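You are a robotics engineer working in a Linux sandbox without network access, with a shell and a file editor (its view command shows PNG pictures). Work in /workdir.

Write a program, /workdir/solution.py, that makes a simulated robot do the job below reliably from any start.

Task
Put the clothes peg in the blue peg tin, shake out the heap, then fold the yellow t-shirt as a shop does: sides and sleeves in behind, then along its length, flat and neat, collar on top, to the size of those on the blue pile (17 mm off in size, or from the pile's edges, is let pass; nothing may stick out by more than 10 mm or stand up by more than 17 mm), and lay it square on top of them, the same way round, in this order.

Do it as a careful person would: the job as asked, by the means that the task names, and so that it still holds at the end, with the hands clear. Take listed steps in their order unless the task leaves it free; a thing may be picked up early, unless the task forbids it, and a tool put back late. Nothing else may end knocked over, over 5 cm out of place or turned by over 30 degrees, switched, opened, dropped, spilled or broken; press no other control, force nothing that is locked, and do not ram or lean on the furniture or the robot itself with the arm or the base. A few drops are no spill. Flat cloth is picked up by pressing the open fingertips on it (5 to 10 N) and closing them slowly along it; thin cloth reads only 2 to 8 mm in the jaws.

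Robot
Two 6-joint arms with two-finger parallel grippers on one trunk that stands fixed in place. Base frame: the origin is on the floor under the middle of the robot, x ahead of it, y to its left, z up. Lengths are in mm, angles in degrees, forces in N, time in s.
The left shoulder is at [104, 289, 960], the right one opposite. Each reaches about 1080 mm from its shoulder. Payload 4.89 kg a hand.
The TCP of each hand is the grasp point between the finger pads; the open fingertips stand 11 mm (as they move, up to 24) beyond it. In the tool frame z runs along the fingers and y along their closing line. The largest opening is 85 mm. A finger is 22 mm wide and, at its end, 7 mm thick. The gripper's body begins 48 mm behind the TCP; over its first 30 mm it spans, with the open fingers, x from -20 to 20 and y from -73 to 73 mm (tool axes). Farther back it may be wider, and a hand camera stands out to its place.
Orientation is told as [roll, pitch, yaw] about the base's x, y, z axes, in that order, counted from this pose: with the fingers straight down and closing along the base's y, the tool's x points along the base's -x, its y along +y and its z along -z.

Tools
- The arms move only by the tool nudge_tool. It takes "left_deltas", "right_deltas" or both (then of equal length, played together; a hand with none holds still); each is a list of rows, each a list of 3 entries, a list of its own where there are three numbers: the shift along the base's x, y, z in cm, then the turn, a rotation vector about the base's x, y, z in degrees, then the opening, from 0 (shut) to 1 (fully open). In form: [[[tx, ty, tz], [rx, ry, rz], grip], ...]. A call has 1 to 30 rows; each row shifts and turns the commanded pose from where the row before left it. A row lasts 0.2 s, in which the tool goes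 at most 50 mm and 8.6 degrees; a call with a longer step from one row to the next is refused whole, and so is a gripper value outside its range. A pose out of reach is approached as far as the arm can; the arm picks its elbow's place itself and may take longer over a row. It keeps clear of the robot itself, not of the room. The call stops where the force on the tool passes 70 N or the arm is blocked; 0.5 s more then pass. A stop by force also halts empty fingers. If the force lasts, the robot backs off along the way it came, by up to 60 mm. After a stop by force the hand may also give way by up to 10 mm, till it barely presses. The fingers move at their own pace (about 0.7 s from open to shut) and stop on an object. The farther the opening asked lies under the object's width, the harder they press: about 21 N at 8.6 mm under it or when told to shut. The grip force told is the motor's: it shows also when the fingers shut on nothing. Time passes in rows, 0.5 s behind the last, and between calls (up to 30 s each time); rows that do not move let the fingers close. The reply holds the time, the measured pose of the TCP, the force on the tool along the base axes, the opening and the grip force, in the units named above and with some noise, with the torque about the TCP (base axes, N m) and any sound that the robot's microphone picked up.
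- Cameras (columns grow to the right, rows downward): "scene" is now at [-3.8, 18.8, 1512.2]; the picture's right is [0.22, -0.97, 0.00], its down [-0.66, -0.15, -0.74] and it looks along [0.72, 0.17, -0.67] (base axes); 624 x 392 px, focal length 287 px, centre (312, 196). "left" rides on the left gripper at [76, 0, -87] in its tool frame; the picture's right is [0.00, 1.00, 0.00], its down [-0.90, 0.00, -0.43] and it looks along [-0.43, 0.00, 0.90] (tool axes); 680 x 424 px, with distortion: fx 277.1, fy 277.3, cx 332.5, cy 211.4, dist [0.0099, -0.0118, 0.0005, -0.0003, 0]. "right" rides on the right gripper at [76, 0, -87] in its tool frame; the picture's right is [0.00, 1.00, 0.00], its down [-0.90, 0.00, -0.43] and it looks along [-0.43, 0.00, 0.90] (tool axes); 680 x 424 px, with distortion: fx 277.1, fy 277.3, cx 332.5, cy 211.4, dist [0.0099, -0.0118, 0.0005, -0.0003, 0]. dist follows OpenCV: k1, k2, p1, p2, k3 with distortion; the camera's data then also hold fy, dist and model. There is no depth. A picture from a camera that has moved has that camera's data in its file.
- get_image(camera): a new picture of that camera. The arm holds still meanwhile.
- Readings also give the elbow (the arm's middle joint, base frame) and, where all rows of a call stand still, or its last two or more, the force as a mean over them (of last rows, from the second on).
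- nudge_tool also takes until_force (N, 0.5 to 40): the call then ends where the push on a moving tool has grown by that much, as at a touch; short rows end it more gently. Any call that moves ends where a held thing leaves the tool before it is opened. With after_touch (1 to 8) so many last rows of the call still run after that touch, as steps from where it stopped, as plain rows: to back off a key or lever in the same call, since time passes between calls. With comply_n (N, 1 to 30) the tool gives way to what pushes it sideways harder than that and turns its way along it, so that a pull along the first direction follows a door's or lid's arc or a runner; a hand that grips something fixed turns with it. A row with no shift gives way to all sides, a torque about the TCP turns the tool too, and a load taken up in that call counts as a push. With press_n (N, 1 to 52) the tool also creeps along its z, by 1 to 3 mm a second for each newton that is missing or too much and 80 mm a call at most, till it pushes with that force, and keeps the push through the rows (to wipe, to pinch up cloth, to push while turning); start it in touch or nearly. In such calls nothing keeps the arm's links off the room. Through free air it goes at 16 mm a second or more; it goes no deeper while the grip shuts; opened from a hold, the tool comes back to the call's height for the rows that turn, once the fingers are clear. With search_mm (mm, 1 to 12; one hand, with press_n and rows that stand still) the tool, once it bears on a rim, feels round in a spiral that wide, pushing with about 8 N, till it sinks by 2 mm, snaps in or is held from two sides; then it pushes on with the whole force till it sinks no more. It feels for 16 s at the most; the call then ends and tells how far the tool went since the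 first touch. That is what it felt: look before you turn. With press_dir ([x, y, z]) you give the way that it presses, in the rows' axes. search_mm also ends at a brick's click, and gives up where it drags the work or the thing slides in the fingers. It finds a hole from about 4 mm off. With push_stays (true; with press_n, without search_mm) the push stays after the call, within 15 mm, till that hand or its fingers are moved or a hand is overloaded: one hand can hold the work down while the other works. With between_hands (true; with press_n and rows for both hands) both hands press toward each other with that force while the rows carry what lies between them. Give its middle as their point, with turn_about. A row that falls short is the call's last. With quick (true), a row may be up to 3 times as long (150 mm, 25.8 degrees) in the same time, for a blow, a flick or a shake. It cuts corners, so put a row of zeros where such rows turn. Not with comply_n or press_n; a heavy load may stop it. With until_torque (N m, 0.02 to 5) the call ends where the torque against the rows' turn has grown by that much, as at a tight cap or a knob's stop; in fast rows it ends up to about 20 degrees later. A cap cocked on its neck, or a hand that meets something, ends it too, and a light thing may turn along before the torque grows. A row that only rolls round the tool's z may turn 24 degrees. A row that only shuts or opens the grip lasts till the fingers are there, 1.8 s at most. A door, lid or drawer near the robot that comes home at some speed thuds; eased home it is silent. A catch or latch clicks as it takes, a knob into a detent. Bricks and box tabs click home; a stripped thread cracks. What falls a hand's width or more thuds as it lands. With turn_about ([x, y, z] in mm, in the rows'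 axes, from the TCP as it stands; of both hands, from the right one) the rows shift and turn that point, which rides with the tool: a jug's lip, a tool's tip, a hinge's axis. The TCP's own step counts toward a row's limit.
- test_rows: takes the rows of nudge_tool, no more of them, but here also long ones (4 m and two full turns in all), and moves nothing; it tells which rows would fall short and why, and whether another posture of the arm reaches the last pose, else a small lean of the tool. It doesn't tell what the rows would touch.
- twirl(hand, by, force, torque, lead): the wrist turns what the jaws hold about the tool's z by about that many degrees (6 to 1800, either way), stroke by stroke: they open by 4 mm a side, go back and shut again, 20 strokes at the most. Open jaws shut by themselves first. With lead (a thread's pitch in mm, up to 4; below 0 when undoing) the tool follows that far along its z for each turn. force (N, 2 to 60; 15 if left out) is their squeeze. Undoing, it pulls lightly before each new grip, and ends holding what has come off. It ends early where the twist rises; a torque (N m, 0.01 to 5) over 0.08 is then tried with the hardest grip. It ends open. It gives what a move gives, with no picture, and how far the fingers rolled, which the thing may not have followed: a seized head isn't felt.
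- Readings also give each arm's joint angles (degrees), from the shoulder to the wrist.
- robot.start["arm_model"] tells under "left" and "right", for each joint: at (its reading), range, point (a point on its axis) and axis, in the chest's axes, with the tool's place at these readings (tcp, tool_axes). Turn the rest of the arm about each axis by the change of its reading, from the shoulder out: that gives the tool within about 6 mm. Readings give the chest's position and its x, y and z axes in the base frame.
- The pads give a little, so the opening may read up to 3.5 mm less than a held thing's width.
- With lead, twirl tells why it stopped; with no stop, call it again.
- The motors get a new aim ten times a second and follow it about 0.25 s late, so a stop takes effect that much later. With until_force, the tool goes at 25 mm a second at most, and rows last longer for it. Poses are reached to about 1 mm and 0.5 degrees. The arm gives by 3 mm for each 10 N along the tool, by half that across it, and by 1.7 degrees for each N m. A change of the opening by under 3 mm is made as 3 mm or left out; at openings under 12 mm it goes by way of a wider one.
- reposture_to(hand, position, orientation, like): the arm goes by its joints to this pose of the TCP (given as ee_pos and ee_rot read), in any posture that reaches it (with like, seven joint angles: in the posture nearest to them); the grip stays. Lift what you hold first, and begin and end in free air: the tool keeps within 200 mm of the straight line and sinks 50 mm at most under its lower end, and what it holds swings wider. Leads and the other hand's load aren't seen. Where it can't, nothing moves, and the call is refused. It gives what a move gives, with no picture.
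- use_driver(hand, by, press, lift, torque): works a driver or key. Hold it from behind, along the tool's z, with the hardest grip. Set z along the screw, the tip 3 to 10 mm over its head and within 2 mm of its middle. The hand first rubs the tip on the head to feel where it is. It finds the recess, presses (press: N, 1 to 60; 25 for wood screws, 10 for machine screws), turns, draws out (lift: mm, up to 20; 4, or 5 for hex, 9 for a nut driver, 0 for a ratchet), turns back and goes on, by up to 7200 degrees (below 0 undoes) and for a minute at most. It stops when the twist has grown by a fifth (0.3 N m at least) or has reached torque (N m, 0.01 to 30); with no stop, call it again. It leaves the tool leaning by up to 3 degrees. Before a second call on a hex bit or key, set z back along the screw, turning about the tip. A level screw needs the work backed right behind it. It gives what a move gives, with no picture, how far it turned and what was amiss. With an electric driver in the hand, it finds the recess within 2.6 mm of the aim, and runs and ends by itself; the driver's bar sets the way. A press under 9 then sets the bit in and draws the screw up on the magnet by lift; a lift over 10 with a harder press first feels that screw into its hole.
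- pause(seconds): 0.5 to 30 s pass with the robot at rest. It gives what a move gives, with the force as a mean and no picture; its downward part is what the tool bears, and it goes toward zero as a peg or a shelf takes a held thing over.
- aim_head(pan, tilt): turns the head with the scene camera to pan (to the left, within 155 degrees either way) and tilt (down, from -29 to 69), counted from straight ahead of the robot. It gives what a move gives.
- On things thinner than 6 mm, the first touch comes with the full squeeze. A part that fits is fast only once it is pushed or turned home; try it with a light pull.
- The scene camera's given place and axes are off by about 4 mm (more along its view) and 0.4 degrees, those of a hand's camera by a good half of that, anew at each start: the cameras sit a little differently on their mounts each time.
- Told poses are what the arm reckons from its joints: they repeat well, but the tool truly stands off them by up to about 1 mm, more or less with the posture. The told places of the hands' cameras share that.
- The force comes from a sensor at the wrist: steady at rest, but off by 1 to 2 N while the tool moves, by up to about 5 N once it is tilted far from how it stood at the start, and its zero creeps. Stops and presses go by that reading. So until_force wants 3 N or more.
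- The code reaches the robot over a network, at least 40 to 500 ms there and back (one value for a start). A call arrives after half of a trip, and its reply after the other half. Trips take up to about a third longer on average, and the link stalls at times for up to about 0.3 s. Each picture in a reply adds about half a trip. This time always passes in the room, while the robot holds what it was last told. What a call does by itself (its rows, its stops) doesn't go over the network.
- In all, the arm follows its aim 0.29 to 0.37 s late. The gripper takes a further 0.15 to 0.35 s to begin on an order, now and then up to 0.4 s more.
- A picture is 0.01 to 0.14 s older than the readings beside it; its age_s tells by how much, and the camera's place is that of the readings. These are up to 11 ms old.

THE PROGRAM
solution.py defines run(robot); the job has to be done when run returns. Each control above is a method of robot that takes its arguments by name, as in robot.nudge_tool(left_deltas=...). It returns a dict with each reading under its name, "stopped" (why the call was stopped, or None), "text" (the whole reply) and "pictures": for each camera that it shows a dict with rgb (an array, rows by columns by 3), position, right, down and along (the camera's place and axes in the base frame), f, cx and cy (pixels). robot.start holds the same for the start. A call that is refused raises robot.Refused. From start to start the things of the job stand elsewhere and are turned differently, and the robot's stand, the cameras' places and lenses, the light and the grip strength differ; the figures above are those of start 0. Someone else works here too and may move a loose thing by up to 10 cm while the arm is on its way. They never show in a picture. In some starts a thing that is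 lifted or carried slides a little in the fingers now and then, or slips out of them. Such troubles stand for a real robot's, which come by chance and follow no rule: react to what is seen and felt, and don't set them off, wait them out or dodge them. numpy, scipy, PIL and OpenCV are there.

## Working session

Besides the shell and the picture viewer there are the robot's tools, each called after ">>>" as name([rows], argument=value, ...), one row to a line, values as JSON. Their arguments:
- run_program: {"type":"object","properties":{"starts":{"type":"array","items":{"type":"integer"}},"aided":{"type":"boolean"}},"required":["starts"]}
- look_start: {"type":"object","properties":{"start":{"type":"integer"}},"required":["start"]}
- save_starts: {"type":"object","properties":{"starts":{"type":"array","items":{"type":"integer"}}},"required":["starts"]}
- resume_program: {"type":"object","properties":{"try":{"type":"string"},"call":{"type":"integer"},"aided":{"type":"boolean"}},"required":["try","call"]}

Start 0 reads:
time_s: 0.0
left_ee_pos: [469.8, 417.5, 1076.4]
left_ee_rot: [0.0, -0.2, -0.3]
left_wrist_force: [0.0, 0.0, 0.0]
left_torque: [0.0, 0.0, 0.0]
left_opening: 85.2
left_grip_force: 0.1
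left_joint angles: [-18.8, -13.9, 0.0, 111.9, 98.1, 89.9, -19.1]
left_elbow: [-34.0, 381.1, 1373.0]
right_ee_pos: [472.8, -38.0, 1104.4]
right_ee_rot: [0.0, 0.0, 0.0]
right_wrist_force: [0.0, 0.0, 0.0]
right_torque: [0.0, 0.0, 0.0]
right_opening: 85.2
right_grip_force: 0.1
right_joint angles: [29.0, 7.5, 0.0, 87.6, 95.1, 90.0, 29.0]
right_elbow: [105.0, -387.0, 1381.1]
chest position: [-0.1, 0.1, 959.8]
chest axes: [[1.0, 0.0, 0.0], [0.0, 1.0, 0.0], [0.0, 0.0, 1.0]]
head pan, tilt: [12.9, 42.2]
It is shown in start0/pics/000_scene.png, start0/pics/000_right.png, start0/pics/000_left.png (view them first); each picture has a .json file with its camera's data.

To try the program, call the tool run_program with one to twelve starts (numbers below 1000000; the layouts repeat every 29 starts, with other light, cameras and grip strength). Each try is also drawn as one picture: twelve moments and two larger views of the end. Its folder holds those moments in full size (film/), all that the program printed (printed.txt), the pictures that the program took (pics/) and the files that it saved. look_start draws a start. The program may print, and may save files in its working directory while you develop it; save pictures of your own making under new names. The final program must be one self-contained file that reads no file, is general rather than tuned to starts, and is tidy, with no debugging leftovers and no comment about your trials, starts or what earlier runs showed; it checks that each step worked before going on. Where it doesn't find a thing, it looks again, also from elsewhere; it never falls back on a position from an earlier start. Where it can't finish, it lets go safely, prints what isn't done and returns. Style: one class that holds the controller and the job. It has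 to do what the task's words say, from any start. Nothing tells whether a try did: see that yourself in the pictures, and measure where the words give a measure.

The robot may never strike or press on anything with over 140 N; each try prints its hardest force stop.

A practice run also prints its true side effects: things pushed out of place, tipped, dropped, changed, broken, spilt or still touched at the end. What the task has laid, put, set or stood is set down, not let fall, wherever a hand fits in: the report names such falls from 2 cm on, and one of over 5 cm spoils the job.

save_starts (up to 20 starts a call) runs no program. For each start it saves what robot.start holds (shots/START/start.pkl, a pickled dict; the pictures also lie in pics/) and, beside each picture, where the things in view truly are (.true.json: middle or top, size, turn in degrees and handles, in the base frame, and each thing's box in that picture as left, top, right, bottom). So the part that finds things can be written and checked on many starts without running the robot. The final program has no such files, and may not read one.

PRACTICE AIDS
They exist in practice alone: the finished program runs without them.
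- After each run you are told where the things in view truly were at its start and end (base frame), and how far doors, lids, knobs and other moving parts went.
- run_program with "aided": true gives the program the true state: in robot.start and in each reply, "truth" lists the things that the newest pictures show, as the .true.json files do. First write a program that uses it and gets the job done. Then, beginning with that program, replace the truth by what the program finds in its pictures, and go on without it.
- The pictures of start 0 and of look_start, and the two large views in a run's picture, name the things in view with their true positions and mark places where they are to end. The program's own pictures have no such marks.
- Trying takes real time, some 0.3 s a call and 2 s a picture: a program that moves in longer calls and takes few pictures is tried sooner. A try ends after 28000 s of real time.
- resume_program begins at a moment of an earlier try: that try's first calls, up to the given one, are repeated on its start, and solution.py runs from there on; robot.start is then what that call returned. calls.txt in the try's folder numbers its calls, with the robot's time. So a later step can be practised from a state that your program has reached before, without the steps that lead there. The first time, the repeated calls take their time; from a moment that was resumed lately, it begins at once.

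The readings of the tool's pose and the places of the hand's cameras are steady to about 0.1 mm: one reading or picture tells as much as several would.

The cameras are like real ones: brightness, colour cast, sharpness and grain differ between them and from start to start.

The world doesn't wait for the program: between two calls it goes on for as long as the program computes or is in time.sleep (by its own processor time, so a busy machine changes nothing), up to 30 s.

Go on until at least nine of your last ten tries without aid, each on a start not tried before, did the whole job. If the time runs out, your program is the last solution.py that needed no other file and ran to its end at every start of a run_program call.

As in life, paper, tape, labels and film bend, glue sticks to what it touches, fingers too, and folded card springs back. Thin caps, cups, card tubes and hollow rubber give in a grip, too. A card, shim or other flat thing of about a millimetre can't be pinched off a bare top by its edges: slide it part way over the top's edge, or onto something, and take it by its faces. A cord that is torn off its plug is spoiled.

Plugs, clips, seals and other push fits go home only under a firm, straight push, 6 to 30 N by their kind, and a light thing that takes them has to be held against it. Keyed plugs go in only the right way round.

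```bash
cd /workdir; ls -laR . | head -50; for f in start0/pics/*.json; do echo $f; cat $f; echo; done; nproc; free -g; python3 -V; pip list 2>/dev/null
```

```text
.:
total 16
drwxr-xr-x  4 agent agent 4096 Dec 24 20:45 .
drwxr-xr-x 22 root  root  4096 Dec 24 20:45 ..
drwxr-xr-x  2 agent agent 4096 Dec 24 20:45 pics
drwxr-xr-x  3 agent agent 4096 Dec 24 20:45 start0

./pics:
total 8
drwxr-xr-x 2 agent agent 4096 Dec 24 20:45 .
drwxr-xr-x 4 agent agent 4096 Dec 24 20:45 ..

./start0:
total 12
drwxr-xr-x 3 agent agent 4096 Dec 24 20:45 .
drwxr-xr-x 4 agent agent 4096 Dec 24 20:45 ..
drwxr-xr-x 2 agent agent 4096 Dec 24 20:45 pics

./start0/pics:
total 1100
drwxr-xr-x 2 agent agent   4096 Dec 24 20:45 .
drwxr-xr-x 3 agent agent   4096 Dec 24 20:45 ..
-rw-r--r-- 1 agent agent    274 Jan  1  1970 000_left.json
-rw-r--r-- 1 agent agent 389250 Jan  1  1970 000_left.png
-rw-r--r-- 1 agent agent    273 Jan  1  1970 000_right.json
-rw-r--r-- 1 agent agent 382865 Jan  1  1970 000_right.png
-rw-r--r-- 1 agent agent    192 Jan  1  1970 000_scene.json
-rw-r--r-- 1 agent agent 324394 Jan  1  1970 000_scene.png
start0/pics/000_left.json
{"position": [393.8, 418.1, 1162.2], "right": [0.0035, 1.0, -0.0016], "down": [0.9013, -0.0024, 0.4332], "along": [0.4332, -0.0029, -0.9013], "f": 277.1, "cx": 332.5, "cy": 211.4, "fy": 277.3, "dist": [0.0099, -0.0118, 0.0005, -0.0003, 0], "model": "radial", "age_s": 0.039}
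start0/pics/000_right.json
{"position": [397.3, -37.4, 1190.2], "right": [-0.0008, 1.0, -0.0008], "down": [0.9024, 0.001, 0.4309], "along": [0.4309, -0.0003, -0.9024], "f": 277.1, "cx": 332.5, "cy": 211.4, "fy": 277.3, "dist": [0.0099, -0.0118, 0.0005, -0.0003, 0], "model": "radial", "age_s": 0.021}
start0/pics/000_scene.json
{"position": [-3.8, 18.8, 1512.2], "right": [0.2231, -0.9748, 0.0], "down": [-0.6553, -0.15, -0.7404], "along": [0.7217, 0.1652, -0.6722], "f": 287.1, "cx": 312.0, "cy": 196.0, "age_s": 0.026}
2
               total        used        free      shared  buff/cache   available
Mem:               3           0           3           0           0           3
Swap:              0           0           0
Python 3.13.15
```

View /workdir/start0/pics/000_scene.png

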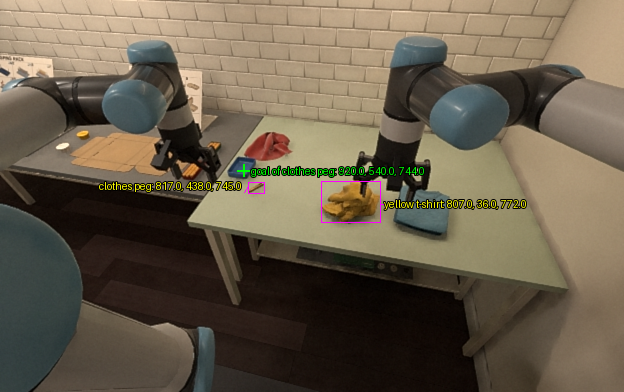

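View /workdir/start0/pics/000_right.png

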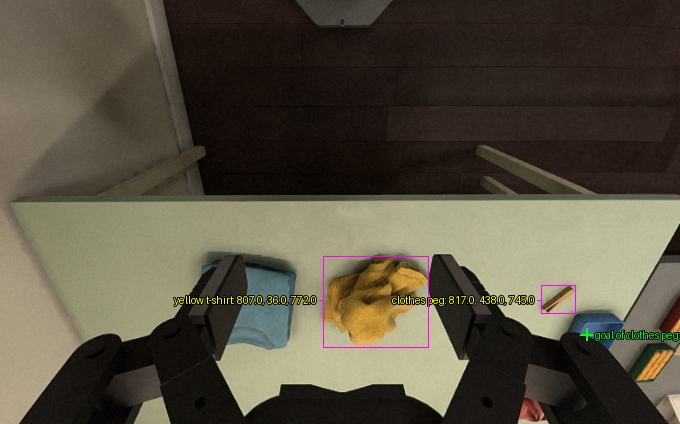

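View /workdir/start0/pics/000_left.png

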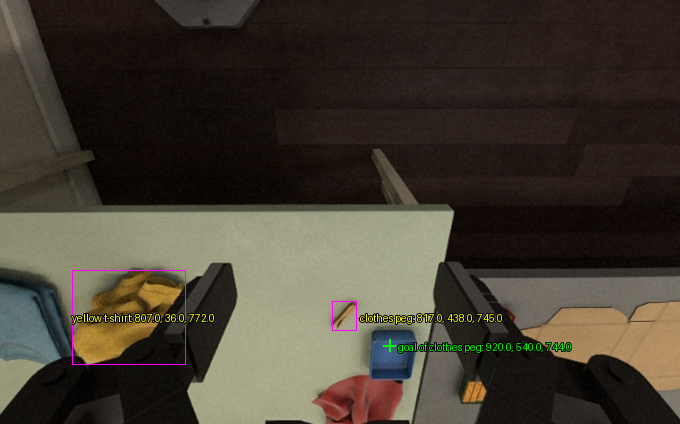

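>>> save_starts(starts=[0,1,2,3,4,5,6,7,8,9,10,11,12,13,14,15,16,17,18,19])

```text
shots/0: start.pkl, pics/000_scene.true.json, pics/000_right.true.json, pics/000_left.true.json
shots/1: start.pkl, pics/000_scene.true.json, pics/000_right.true.json, pics/000_left.true.json
shots/2: start.pkl, pics/000_scene.true.json, pics/000_right.true.json, pics/000_left.true.json
shots/3: start.pkl, pics/000_scene.true.json, pics/000_right.true.json, pics/000_left.true.json
shots/4: start.pkl, pics/000_scene.true.json, pics/000_right.true.json, pics/000_left.true.json
shots/5: start.pkl, pics/000_scene.true.json, pics/000_right.true.json, pics/000_left.true.json
shots/6: start.pkl, pics/000_scene.true.json, pics/000_right.true.json, pics/000_left.true.json
shots/7: start.pkl, pics/000_scene.true.json, pics/000_right.true.json, pics/000_left.true.json
shots/8: start.pkl, pics/000_scene.true.json, pics/000_right.true.json, pics/000_left.true.json
shots/9: start.pkl, pics/000_scene.true.json, pics/000_right.true.json, pics/000_left.true.json
shots/10: start.pkl, pics/000_scene.true.json, pics/000_right.true.json, pics/000_left.true.json
shots/11: start.pkl, pics/000_scene.true.json, pics/000_right.true.json, pics/000_left.true.json
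shots/12: start.pkl, pics/000_scene.true.json, pics/000_right.true.json, pics/000_left.true.json
shots/13: start.pkl, pics/000_scene.true.json, pics/000_right.true.json, pics/000_left.true.json
shots/14: start.pkl, pics/000_scene.true.json, pics/000_right.true.json, pics/000_left.true.json
shots/15: start.pkl, pics/000_scene.true.json, pics/000_right.true.json, pics/000_left.true.json
shots/16: start.pkl, pics/000_scene.true.json, pics/000_right.true.json, pics/000_left.true.json
shots/17: start.pkl, pics/000_scene.true.json, pics/000_right.true.json, pics/000_left.true.json
shots/18: start.pkl, pics/000_scene.true.json, pics/000_right.true.json, pics/000_left.true.json
shots/19: start.pkl, pics/000_scene.true.json, pics/000_right.true.json, pics/000_left.true.json
```

>>> look_start(start=1)

```text
time_s: 0.0
left_ee_pos: [534.5, 523.1, 1014.5]
left_ee_rot: [0.0, 0.0, 0.0]
left_wrist_force: [0.0, 0.0, 0.0]
left_torque: [0.0, 0.0, 0.0]
left_opening: 85.1
left_grip_force: 0.0
left_joint angles: [-28.3, -0.5, 0.0, 109.6, 109.1, 90.0, -28.3]
left_elbow: [60.1, 412.0, 1385.1]
right_ee_pos: [556.2, -70.3, 1044.9]
right_ee_rot: [0.0, -0.1, 0.0]
right_wrist_force: [0.0, 0.0, 0.0]
right_torque: [0.0, 0.0, 0.0]
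right_opening: 85.1
right_grip_force: 0.1
right_joint angles: [22.4, 14.9, 0.0, 87.5, 102.4, 90.0, 22.4]
right_elbow: [157.8, -372.0, 1371.1]
chest position: [-0.0, 0.1, 960.1]
chest axes: [[1.0, 0.0, 0.0], [0.0, 1.0, 0.0], [0.0, 0.0, 1.0]]
head pan, tilt: [13.0, 42.2]
pictures: runs/002_start1/pics/000_scene.png, runs/002_start1/pics/000_right.png, runs/002_start1/pics/000_left.png
```

>>> save_starts(starts=[20,21,22,23,24,25,26,27,28,29,30,58])

```text
shots/20: start.pkl, pics/000_scene.true.json, pics/000_right.true.json, pics/000_left.true.json
shots/21: start.pkl, pics/000_scene.true.json, pics/000_right.true.json, pics/000_left.true.json
shots/22: start.pkl, pics/000_scene.true.json, pics/000_right.true.json, pics/000_left.true.json
shots/23: start.pkl, pics/000_scene.true.json, pics/000_right.true.json, pics/000_left.true.json
shots/24: start.pkl, pics/000_scene.true.json, pics/000_right.true.json, pics/000_left.true.json
shots/25: start.pkl, pics/000_scene.true.json, pics/000_right.true.json, pics/000_left.true.json
shots/26: start.pkl, pics/000_scene.true.json, pics/000_right.true.json, pics/000_left.true.json
shots/27: start.pkl, pics/000_scene.true.json, pics/000_right.true.json, pics/000_left.true.json
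shots/28: start.pkl, pics/000_scene.true.json, pics/000_right.true.json, pics/000_left.true.json
shots/29: start.pkl, pics/000_scene.true.json, pics/000_right.true.json, pics/000_left.true.json
shots/30: start.pkl, pics/000_scene.true.json, pics/000_right.true.json, pics/000_left.true.json
shots/58: start.pkl, pics/000_scene.true.json, pics/000_right.true.json, pics/000_left.true.json
```

```bash
cd /workdir; ls shots/0 shots/0/pics; cat shots/0/pics/*.true.json; python3 -c "
import pickle,pprint
d=pickle.load(open('shots/0/start.pkl','rb'))
for k,v in d.items():
    if k=='pictures':
        for c,p in v.items(): print(c,{a:(b if a!='rgb' else b.shape) for a,b in p.items()})
    else: print(k, v)
"; python3 -c "import cv2,scipy,numpy,PIL;print(cv2.__version__,scipy.__version__,numpy.__version__,PIL.__version__)"; python3 -c "import matplotlib"; which gcc g++ cc
```

```text
shots/0:
pics
start.pkl

shots/0/pics:
000_left.json
000_left.png
000_left.true.json
000_right.json
000_right.png
000_right.true.json
000_scene.json
000_scene.png
000_scene.true.json
{"time_s": 0.0, "things": [{"name": "clothes peg", "centre": [817.0, 438.0, 745.0], "size": [16.0, 72.0, 11.0], "yaw": -122.0, "tilt": 0, "foot_top_z": [740.0, 751.0], "box": [332, 301, 356, 330]}, {"name": "peg tin", "top": [920.0, 540.0, 744.0], "size": [84.0, 114.0], "yaw": -90.0}, {"name": "yellow t-shirt", "centre": [807.0, 36.0, 772.0], "corners": [[709.0, 80.0, 742.0], [878.0, -64.0, 744.0], [908.0, -15.0, 744.0], [759.0, 153.0, 748.0]], "top_z": 851.0, "own_corners": [[886.0, 40.0, 741.0], [814.0, 31.0, 741.0], [758.0, 134.0, 741.0], [862.0, -41.0, 741.0]], "lies_open": 0.21, "neck": [723.0, 58.0, 745.0], "box": [72, 270, 185, 364]}]}{"time_s": 0.0, "things": [{"name": "clothes peg", "centre": [817.0, 438.0, 745.0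], "size": [16.0, 72.0, 11.0], "yaw": -122.0, "tilt": 0, "foot_top_z": [740.0, 751.0], "box": [541, 285, 575, 313]}, {"name": "peg tin", "top": [920.0, 540.0, 744.0], "size": [84.0, 114.0], "yaw": -90.0}, {"name": "yellow t-shirt", "centre": [807.0, 36.0, 772.0], "corners": [[709.0, 80.0, 742.0], [878.0, -64.0, 744.0], [908.0, -15.0, 744.0], [759.0, 153.0, 748.0]], "top_z": 851.0, "own_corners": [[886.0, 40.0, 741.0], [814.0, 31.0, 741.0], [758.0, 134.0, 741.0], [862.0, -41.0, 741.0]], "lies_open": 0.21, "neck": [723.0, 58.0, 745.0], "box": [323, 256, 428, 347]}]}{"time_s": 0.0, "things": [{"name": "clothes peg", "centre": [817.0, 438.0, 745.0], "size": [16.0, 72.0, 11.0], "yaw": -122.0, "tilt": 0, "foot_top_z": [740.0, 751.0], "box": [248, 182, 264, 193]}, {"name": "peg tin", "top": [920.0, 540.0, 744.0], "size": [84.0, 114.0], "yaw": -90.0}, {"name": "yellow t-shirt", "centre": [807.0, 36.0, 772.0], "corners": [[709.0, 80.0, 742.0], [878.0, -64.0, 744.0], [908.0, -15.0, 744.0], [759.0, 153.0, 748.0]], "top_z": 851.0, "own_corners": [[886.0, 40.0, 741.0], [814.0, 31.0, 741.0], [758.0, 134.0, 741.0], [862.0, -41.0, 741.0]], "lies_open": 0.21, "neck": [723.0, 58.0, 745.0], "box": [321, 181, 380, 222]}]}stopped None
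text time_s: 0.0
left_ee_pos: [469.8, 417.5, 1076.4]
left_ee_rot: [0.0, -0.2, -0.3]
left_wrist_force: [0.0, 0.0, 0.0]
left_torque: [0.0, 0.0, 0.0]
left_opening: 85.2
left_grip_force: 0.1
left_joint angles: [-18.8, -13.9, 0.0, 111.9, 98.1, 89.9, -19.1]
left_elbow: [-34.0, 381.1, 1373.0]
right_ee_pos: [472.8, -38.0, 1104.4]
right_ee_rot: [0.0, 0.0, 0.0]
right_wrist_force: [0.0, 0.0, 0.0]
right_torque: [0.0, 0.0, 0.0]
right_opening: 85.2
right_grip_force: 0.1
right_joint angles: [29.0, 7.5, 0.0, 87.6, 95.1, 90.0, 29.0]
right_elbow: [105.0, -387.0, 1381.1]
chest position: [-0.1, 0.1, 959.8]
chest axes: [[1.0, 0.0, 0.0], [0.0, 1.0, 0.0], [0.0, 0.0, 1.0]]
head pan, tilt: [12.9, 42.2]
time_s 0.0
left_ee_pos [469.8, 417.5, 1076.4]
left_ee_rot [0.0, -0.2, -0.3]
left_wrist_force [0.0, 0.0, 0.0]
left_torque [0.0, 0.0, 0.0]
left_opening 85.2
left_grip_force 0.1
left_joint angles [-18.8, -13.9, 0.0, 111.9, 98.1, 89.9, -19.1]
left_elbow [-34.0, 381.1, 1373.0]
right_ee_pos [472.8, -38.0, 1104.4]
right_ee_rot [0.0, 0.0, 0.0]
right_wrist_force [0.0, 0.0, 0.0]
right_torque [0.0, 0.0, 0.0]
right_opening 85.2
right_grip_force 0.1
right_joint angles [29.0, 7.5, 0.0, 87.6, 95.1, 90.0, 29.0]
right_elbow [105.0, -387.0, 1381.1]
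chest position [-0.1, 0.1, 959.8]
chest axes [[1.0, 0.0, 0.0], [0.0, 1.0, 0.0], [0.0, 0.0, 1.0]]
head pan, tilt [12.9, 42.2]
scene {'position': array([  -3.8,   18.8, 1512.2]), 'right': array([ 0.2231, -0.9748,  0.    ]), 'down': array([-0.6553, -0.15  , -0.7404]), 'along': array([ 0.7217,  0.1652, -0.6722]), 'f': 287.1, 'cx': 312.0, 'cy': 196.0, 'age_s': 0.026, 'rgb': (392, 624, 3)}
right {'position': array([ 397.3,  -37.4, 1190.2]), 'right': array([-8.e-04,  1.e+00, -8.e-04]), 'down': array([0.9024, 0.001 , 0.4309]), 'along': array([ 4.309e-01, -3.000e-04, -9.024e-01]), 'f': 277.1, 'cx': 332.5, 'cy': 211.4, 'fy': 277.3, 'dist': array([ 0.0099, -0.0118,  0.0005, -0.0003,  0.    ]), 'model': 'radial', 'age_s': 0.021, 'rgb': (424, 680, 3)}
left {'position': array([ 393.8,  418.1, 1162.2]), 'right': array([ 0.0035,  1.    , -0.0016]), 'down': array([ 0.9013, -0.0024,  0.4332]), 'along': array([ 0.4332, -0.0029, -0.9013]), 'f': 277.1, 'cx': 332.5, 'cy': 211.4, 'fy': 277.3, 'dist': array([ 0.0099, -0.0118,  0.0005, -0.0003,  0.    ]), 'model': 'radial', 'age_s': 0.039, 'rgb': (424, 680, 3)}
arm_model {'left': {'at': [-18.8, -13.87, 0.0, 111.86, 98.14, 89.91, -19.05], 'range': [[-170.0, 170.0], [-95.0, 112.0], [0.0, 0.0], [2.0, 164.0], [-66.0, 273.0], [-170.0, 170.0], [-175.0, 175.0]], 'point': [[60.0, 420.0, 0.0], [104.5, 289.4, 0.0], [104.5, 289.4, 0.0], [-34.2, 380.5, 412.6], [333.3, 505.6, 358.1], [374.2, 385.4, 358.1], [469.2, 417.6, 258.4]], 'axis': [[0.0, 0.0, -1.0], [-0.3222, 0.9467, 0.0], [0.0, 0.0, 0.0], [-0.3222, 0.9467, 0.0], [0.3222, -0.9467, 0.0], [0.9467, 0.3222, 0.0026], [-0.003, 0.0007, 1.0]], 'slides': [False, False, False, False, False, False, False], 'tcp': [469.6, 417.5, 116.3], 'tool_axes': [[-1.0, 0.0045, -0.003], [0.0045, 1.0, -0.0007], [0.003, -0.0007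, -1.0]]}, 'right': {'at': [29.0, 7.55, 0.0, 87.56, 95.13, 90.01, 29.02], 'range': [[-170.0, 170.0], [-95.0, 112.0], [0.0, 0.0], [2.0, 164.0], [-66.0, 273.0], [-170.0, 170.0], [-175.0, 175.0]], 'point': [[60.0, -420.0, 0.0], [-6.9, -299.3, 0.0], [-6.9, -299.3, 0.0], [105.4, -386.8, 421.3], [446.9, -197.6, 386.4], [385.4, -86.5, 386.4], [472.9, -38.0, 286.4]], 'axis': [[0.0, 0.0, 1.0], [-0.4847, 0.8747, 0.0], [0.0, 0.0, 0.0], [-0.4847, 0.8747, 0.0], [0.4847, -0.8747, 0.0], [-0.8747, -0.4847, -0.0003], [0.0003, 0.0001, -1.0]], 'slides': [False, False, False, False, False, False, False], 'tcp': [472.9, -38.0, 144.4], 'tool_axes': [[-1.0, 0.0005, -0.0003], [0.0005, 1.0, 0.0001], [0.0003, 0.0001, -1.0]]}}
4.12.0 1.16.1 2.3.5 12.3.0Traceback (most recent call last):
  File "<string>", line 1, in <module>
    import matplotlib
ModuleNotFoundError: No module named 'matplotlib'
which: no gcc in (/usr/local/sbin:/usr/local/bin:/usr/sbin:/usr/bin:/sbin:/bin)
which: no g++ in (/usr/local/sbin:/usr/local/bin:/usr/sbin:/usr/bin:/sbin:/bin)
which: no cc in (/usr/local/sbin:/usr/local/bin:/usr/sbin:/usr/bin:/sbin:/bin)
```

```bash
cd /workdir; mkdir -p dev; cat > dev/list.py <<'E'
import pickle,json,glob
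import numpy as np
from PIL import Image
for s in list(range(31))+[58]:
    d=pickle.load(open(f'shots/{s}/start.pkl','rb'))
    th={}
    for c in ['scene','left','right']:
        for t in json.load(open(f'shots/{s}/pics/000_{c}.true.json'))['things']: th[t['name']]=t
    p=th.get('clothes peg',{}); t=th.get('peg tin',{}); y=th.get('yellow t-shirt',{})
    print(s,'peg',p.get('centre'),p.get('size'),p.get('yaw'),p.get('foot_top_z'),'tin',t.get('top'),t.get('size'),t.get('yaw'),'sh',y.get('centre'),y.get('top_z'),y.get('lies_open'),[k for k in th if k not in('clothes peg','peg tin','yellow t-shirt')], d['head pan, tilt'], d['chest position'])
for k in range(4):
    im=Image.new('RGB',(624*3,392*3))
    for i in range(9):
        s=k*9+i
        if s>30: break
        im.paste(Image.open(f'shots/{s}/pics/000_scene.png'),(624*(i%3),392*(i//3)))
    im.save(f'dev/sc{k}.png')
E
python3 dev/list.py
```

```text
0 peg [817.0, 438.0, 745.0] [16.0, 72.0, 11.0] -122.0 [740.0, 751.0] tin [920.0, 540.0, 744.0] [84.0, 114.0] -90.0 sh [807.0, 36.0, 772.0] 851.0 0.21 [] [12.9, 42.2] [-0.1, 0.1, 959.8]
1 peg [792.0, 417.0, 745.0] [16.0, 72.0, 11.0] -99.0 [740.0, 751.0] tin [920.0, 540.0, 744.0] [84.0, 114.0] -90.0 sh [813.0, 54.0, 772.0] 851.0 0.2 [] [13.0, 42.2] [-0.0, 0.1, 960.1]
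2 peg [784.0, 458.0, 745.0] [16.0, 72.0, 11.0] -87.0 [740.0, 751.0] tin [920.0, 540.0, 744.0] [84.0, 114.0] -90.0 sh [813.0, 54.0, 772.0] 851.0 0.2 [] [15.3, 39.7] [0.1, 0.0, 960.0]
3 peg [861.0, 412.0, 745.0] [16.0, 72.0, 11.0] -111.0 [740.0, 751.0] tin [920.0, 540.0, 744.0] [84.0, 114.0] -90.0 sh [813.0, 54.0, 772.0] 851.0 0.2 [] [13.9, 42.5] [-0.0, -0.0, 959.7]
4 peg [878.0, 439.0, 745.0] [16.0, 72.0, 11.0] -75.0 [740.0, 751.0] tin [920.0, 540.0, 744.0] [84.0, 114.0] -90.0 sh [813.0, 54.0, 772.0] 851.0 0.2 ['folded blue t-shirt'] [12.0, 41.7] [0.1, 0.1, 960.2]
5 peg [929.0, 383.0, 745.0] [16.0, 72.0, 11.0] -76.0 [740.0, 751.0] tin [920.0, 540.0, 744.0] [84.0, 114.0] -90.0 sh [807.0, 36.0, 772.0] 851.0 0.21 ['folded blue t-shirt'] [12.4, 41.7] [-0.0, -0.0, 959.9]
6 peg [865.0, 429.0, 745.0] [16.0, 72.0, 11.0] -88.0 [740.0, 751.0] tin [920.0, 540.0, 744.0] [84.0, 114.0] -90.0 sh [810.0, 58.0, 775.0] 857.0 0.18 [] [13.5, 41.2] [0.1, 0.2, 960.0]
7 peg [836.0, 448.0, 745.0] [16.0, 72.0, 11.0] -110.0 [740.0, 751.0] tin [920.0, 540.0, 744.0] [84.0, 114.0] -90.0 sh [810.0, 58.0, 775.0] 857.0 0.18 ['folded blue t-shirt'] [10.3, 41.8] [0.1, 0.2, 960.0]
8 peg [900.0, 415.0, 745.0] [16.0, 72.0, 11.0] -106.0 [740.0, 751.0] tin [920.0, 540.0, 744.0] [84.0, 114.0] -90.0 sh [807.0, 36.0, 772.0] 851.0 0.21 ['folded blue t-shirt'] [10.9, 41.0] [-0.1, -0.2, 959.7]
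9 peg [881.0, 438.0, 745.0] [16.0, 72.0, 11.0] -82.0 [740.0, 751.0] tin [920.0, 540.0, 744.0] [84.0, 114.0] -90.0 sh [807.0, 36.0, 772.0] 851.0 0.21 ['blue peg tin', 'folded blue t-shirt'] [10.8, 41.2] [-0.0, 0.0, 960.2]
10 peg [814.0, 461.0, 745.0] [16.0, 72.0, 11.0] -101.0 [740.0, 751.0] tin [920.0, 540.0, 744.0] [84.0, 114.0] -90.0 sh [807.0, 36.0, 772.0] 851.0 0.21 ['folded blue t-shirt'] [9.7, 41.5] [-0.0, 0.0, 960.0]
11 peg [787.0, 456.0, 745.0] [16.0, 72.0, 11.0] -67.0 [740.0, 751.0] tin [920.0, 540.0, 744.0] [84.0, 114.0] -90.0 sh [810.0, 32.0, 775.0] 857.0 0.18 ['folded blue t-shirt', 'blue peg tin'] [12.4, 42.6] [0.1, -0.1, 960.0]
12 peg [834.0, 451.0, 745.0] [16.0, 72.0, 11.0] -114.0 [740.0, 751.0] tin [920.0, 540.0, 744.0] [84.0, 114.0] -90.0 sh [810.0, 58.0, 775.0] 857.0 0.18 ['folded blue t-shirt', 'blue peg tin'] [10.6, 41.5] [-0.0, 0.2, 960.1]
13 peg [931.0, 381.0, 745.0] [16.0, 72.0, 11.0] -122.0 [740.0, 751.0] tin [920.0, 540.0, 744.0] [84.0, 114.0] -90.0 sh [813.0, 55.0, 772.0] 851.0 0.2 [] [13.2, 41.9] [-0.0, -0.0, 960.1]
14 peg [842.0, 461.0, 745.0] [16.0, 72.0, 11.0] -93.0 [740.0, 751.0] tin [920.0, 540.0, 744.0] [84.0, 114.0] -90.0 sh [813.0, 54.0, 772.0] 851.0 0.2 ['blue peg tin'] [13.4, 40.8] [0.1, -0.1, 959.9]
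15 peg [824.0, 456.0, 745.0] [16.0, 72.0, 11.0] -116.0 [740.0, 751.0] tin [920.0, 540.0, 744.0] [84.0, 114.0] -90.0 sh [810.0, 32.0, 775.0] 857.0 0.18 [] [12.2, 41.0] [-0.0, 0.0, 960.1]
16 peg [845.0, 412.0, 745.0] [16.0, 72.0, 11.0] -65.0 [740.0, 751.0] tin [920.0, 540.0, 744.0] [84.0, 114.0] -90.0 sh [813.0, 54.0, 772.0] 851.0 0.2 ['folded blue t-shirt'] [14.0, 41.3] [-0.1, -0.4, 960.0]
17 peg [933.0, 376.0, 745.0] [16.0, 72.0, 11.0] -52.0 [740.0, 751.0] tin [920.0, 540.0, 744.0] [84.0, 114.0] -90.0 sh [810.0, 32.0, 775.0] 857.0 0.18 ['folded blue t-shirt'] [12.1, 41.7] [0.1, -0.1, 959.9]
18 peg [842.0, 436.0, 745.0] [16.0, 72.0, 11.0] -119.0 [740.0, 751.0] tin [920.0, 540.0, 744.0] [84.0, 114.0] -90.0 sh [810.0, 32.0, 775.0] 857.0 0.18 [] [9.3, 42.2] [0.0, -0.2, 960.0]
19 peg [865.0, 465.0, 745.0] [16.0, 72.0, 11.0] -96.0 [740.0, 751.0] tin [920.0, 540.0, 744.0] [84.0, 114.0] -90.0 sh [807.0, 36.0, 772.0] 851.0 0.21 ['red fry carton'] [10.3, 41.6] [-0.0, 0.1, 959.9]
20 peg [799.0, 441.0, 745.0] [16.0, 72.0, 11.0] -108.0 [740.0, 751.0] tin [920.0, 540.0, 744.0] [84.0, 114.0] -90.0 sh [813.0, 55.0, 772.0] 851.0 0.2 ['folded blue t-shirt'] [11.1, 41.0] [0.0, -0.0, 959.9]
21 peg [823.0, 451.0, 745.0] [16.0, 72.0, 11.0] -100.0 [740.0, 751.0] tin [920.0, 540.0, 744.0] [84.0, 114.0] -90.0 sh [810.0, 32.0, 775.0] 857.0 0.18 ['blue peg tin'] [18.2, 42.4] [-0.1, -0.0, 960.1]
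22 peg [952.0, 383.0, 745.0] [16.0, 72.0, 11.0] -60.0 [740.0, 751.0] tin [920.0, 540.0, 744.0] [84.0, 114.0] -90.0 sh [807.0, 36.0, 772.0] 851.0 0.21 [] [14.6, 42.4] [-0.2, -0.1, 960.0]
23 peg [912.0, 443.0, 745.0] [16.0, 72.0, 11.0] -115.0 [740.0, 751.0] tin [920.0, 540.0, 744.0] [84.0, 114.0] -90.0 sh [810.0, 32.0, 775.0] 857.0 0.18 [] [15.0, 42.3] [-0.0, -0.0, 960.2]
24 peg [841.0, 417.0, 745.0] [16.0, 72.0, 11.0] -86.0 [740.0, 751.0] tin [920.0, 540.0, 744.0] [84.0, 114.0] -90.0 sh [810.0, 32.0, 775.0] 857.0 0.18 ['folded blue t-shirt'] [12.7, 41.8] [0.1, -0.0, 960.1]
25 peg [820.0, 407.0, 745.0] [16.0, 72.0, 11.0] -90.0 [740.0, 751.0] tin [920.0, 540.0, 744.0] [84.0, 114.0] -90.0 sh [810.0, 58.0, 775.0] 857.0 0.18 [] [11.0, 41.6] [0.0, -0.1, 960.1]
26 peg [807.0, 428.0, 745.0] [16.0, 72.0, 11.0] -83.0 [740.0, 751.0] tin [920.0, 540.0, 744.0] [84.0, 114.0] -90.0 sh [810.0, 58.0, 775.0] 857.0 0.18 [] [12.9, 42.5] [-0.2, -0.1, 959.9]
27 peg [856.0, 440.0, 745.0] [16.0, 72.0, 11.0] -51.0 [740.0, 751.0] tin [920.0, 540.0, 744.0] [84.0, 114.0] -90.0 sh [807.0, 36.0, 772.0] 851.0 0.21 [] [12.7, 41.9] [0.1, 0.1, 959.9]
28 peg [873.0, 458.0, 745.0] [16.0, 72.0, 11.0] -85.0 [740.0, 751.0] tin [920.0, 540.0, 744.0] [84.0, 114.0] -90.0 sh [813.0, 54.0, 772.0] 851.0 0.2 [] [10.0, 41.0] [-0.0, 0.0, 960.0]
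29 peg [817.0, 438.0, 745.0] [16.0, 72.0, 11.0] -122.0 [740.0, 751.0] tin [920.0, 540.0, 744.0] [84.0, 114.0] -90.0 sh [807.0, 36.0, 772.0] 851.0 0.21 ['folded blue t-shirt'] [8.9, 41.6] [-0.2, -0.1, 959.9]
30 peg [792.0, 417.0, 745.0] [16.0, 72.0, 11.0] -99.0 [740.0, 751.0] tin [920.0, 540.0, 744.0] [84.0, 114.0] -90.0 sh [813.0, 54.0, 772.0] 851.0 0.2 [] [10.7, 42.0] [0.0, -0.1, 960.0]
58 peg [817.0, 439.0, 745.0] [16.0, 72.0, 11.0] -122.0 [740.0, 751.0] tin [920.0, 540.0, 744.0] [84.0, 114.0] -90.0 sh [807.0, 36.0, 772.0] 851.0 0.21 [] [14.8, 42.1] [-0.0, 0.1, 960.1]
```

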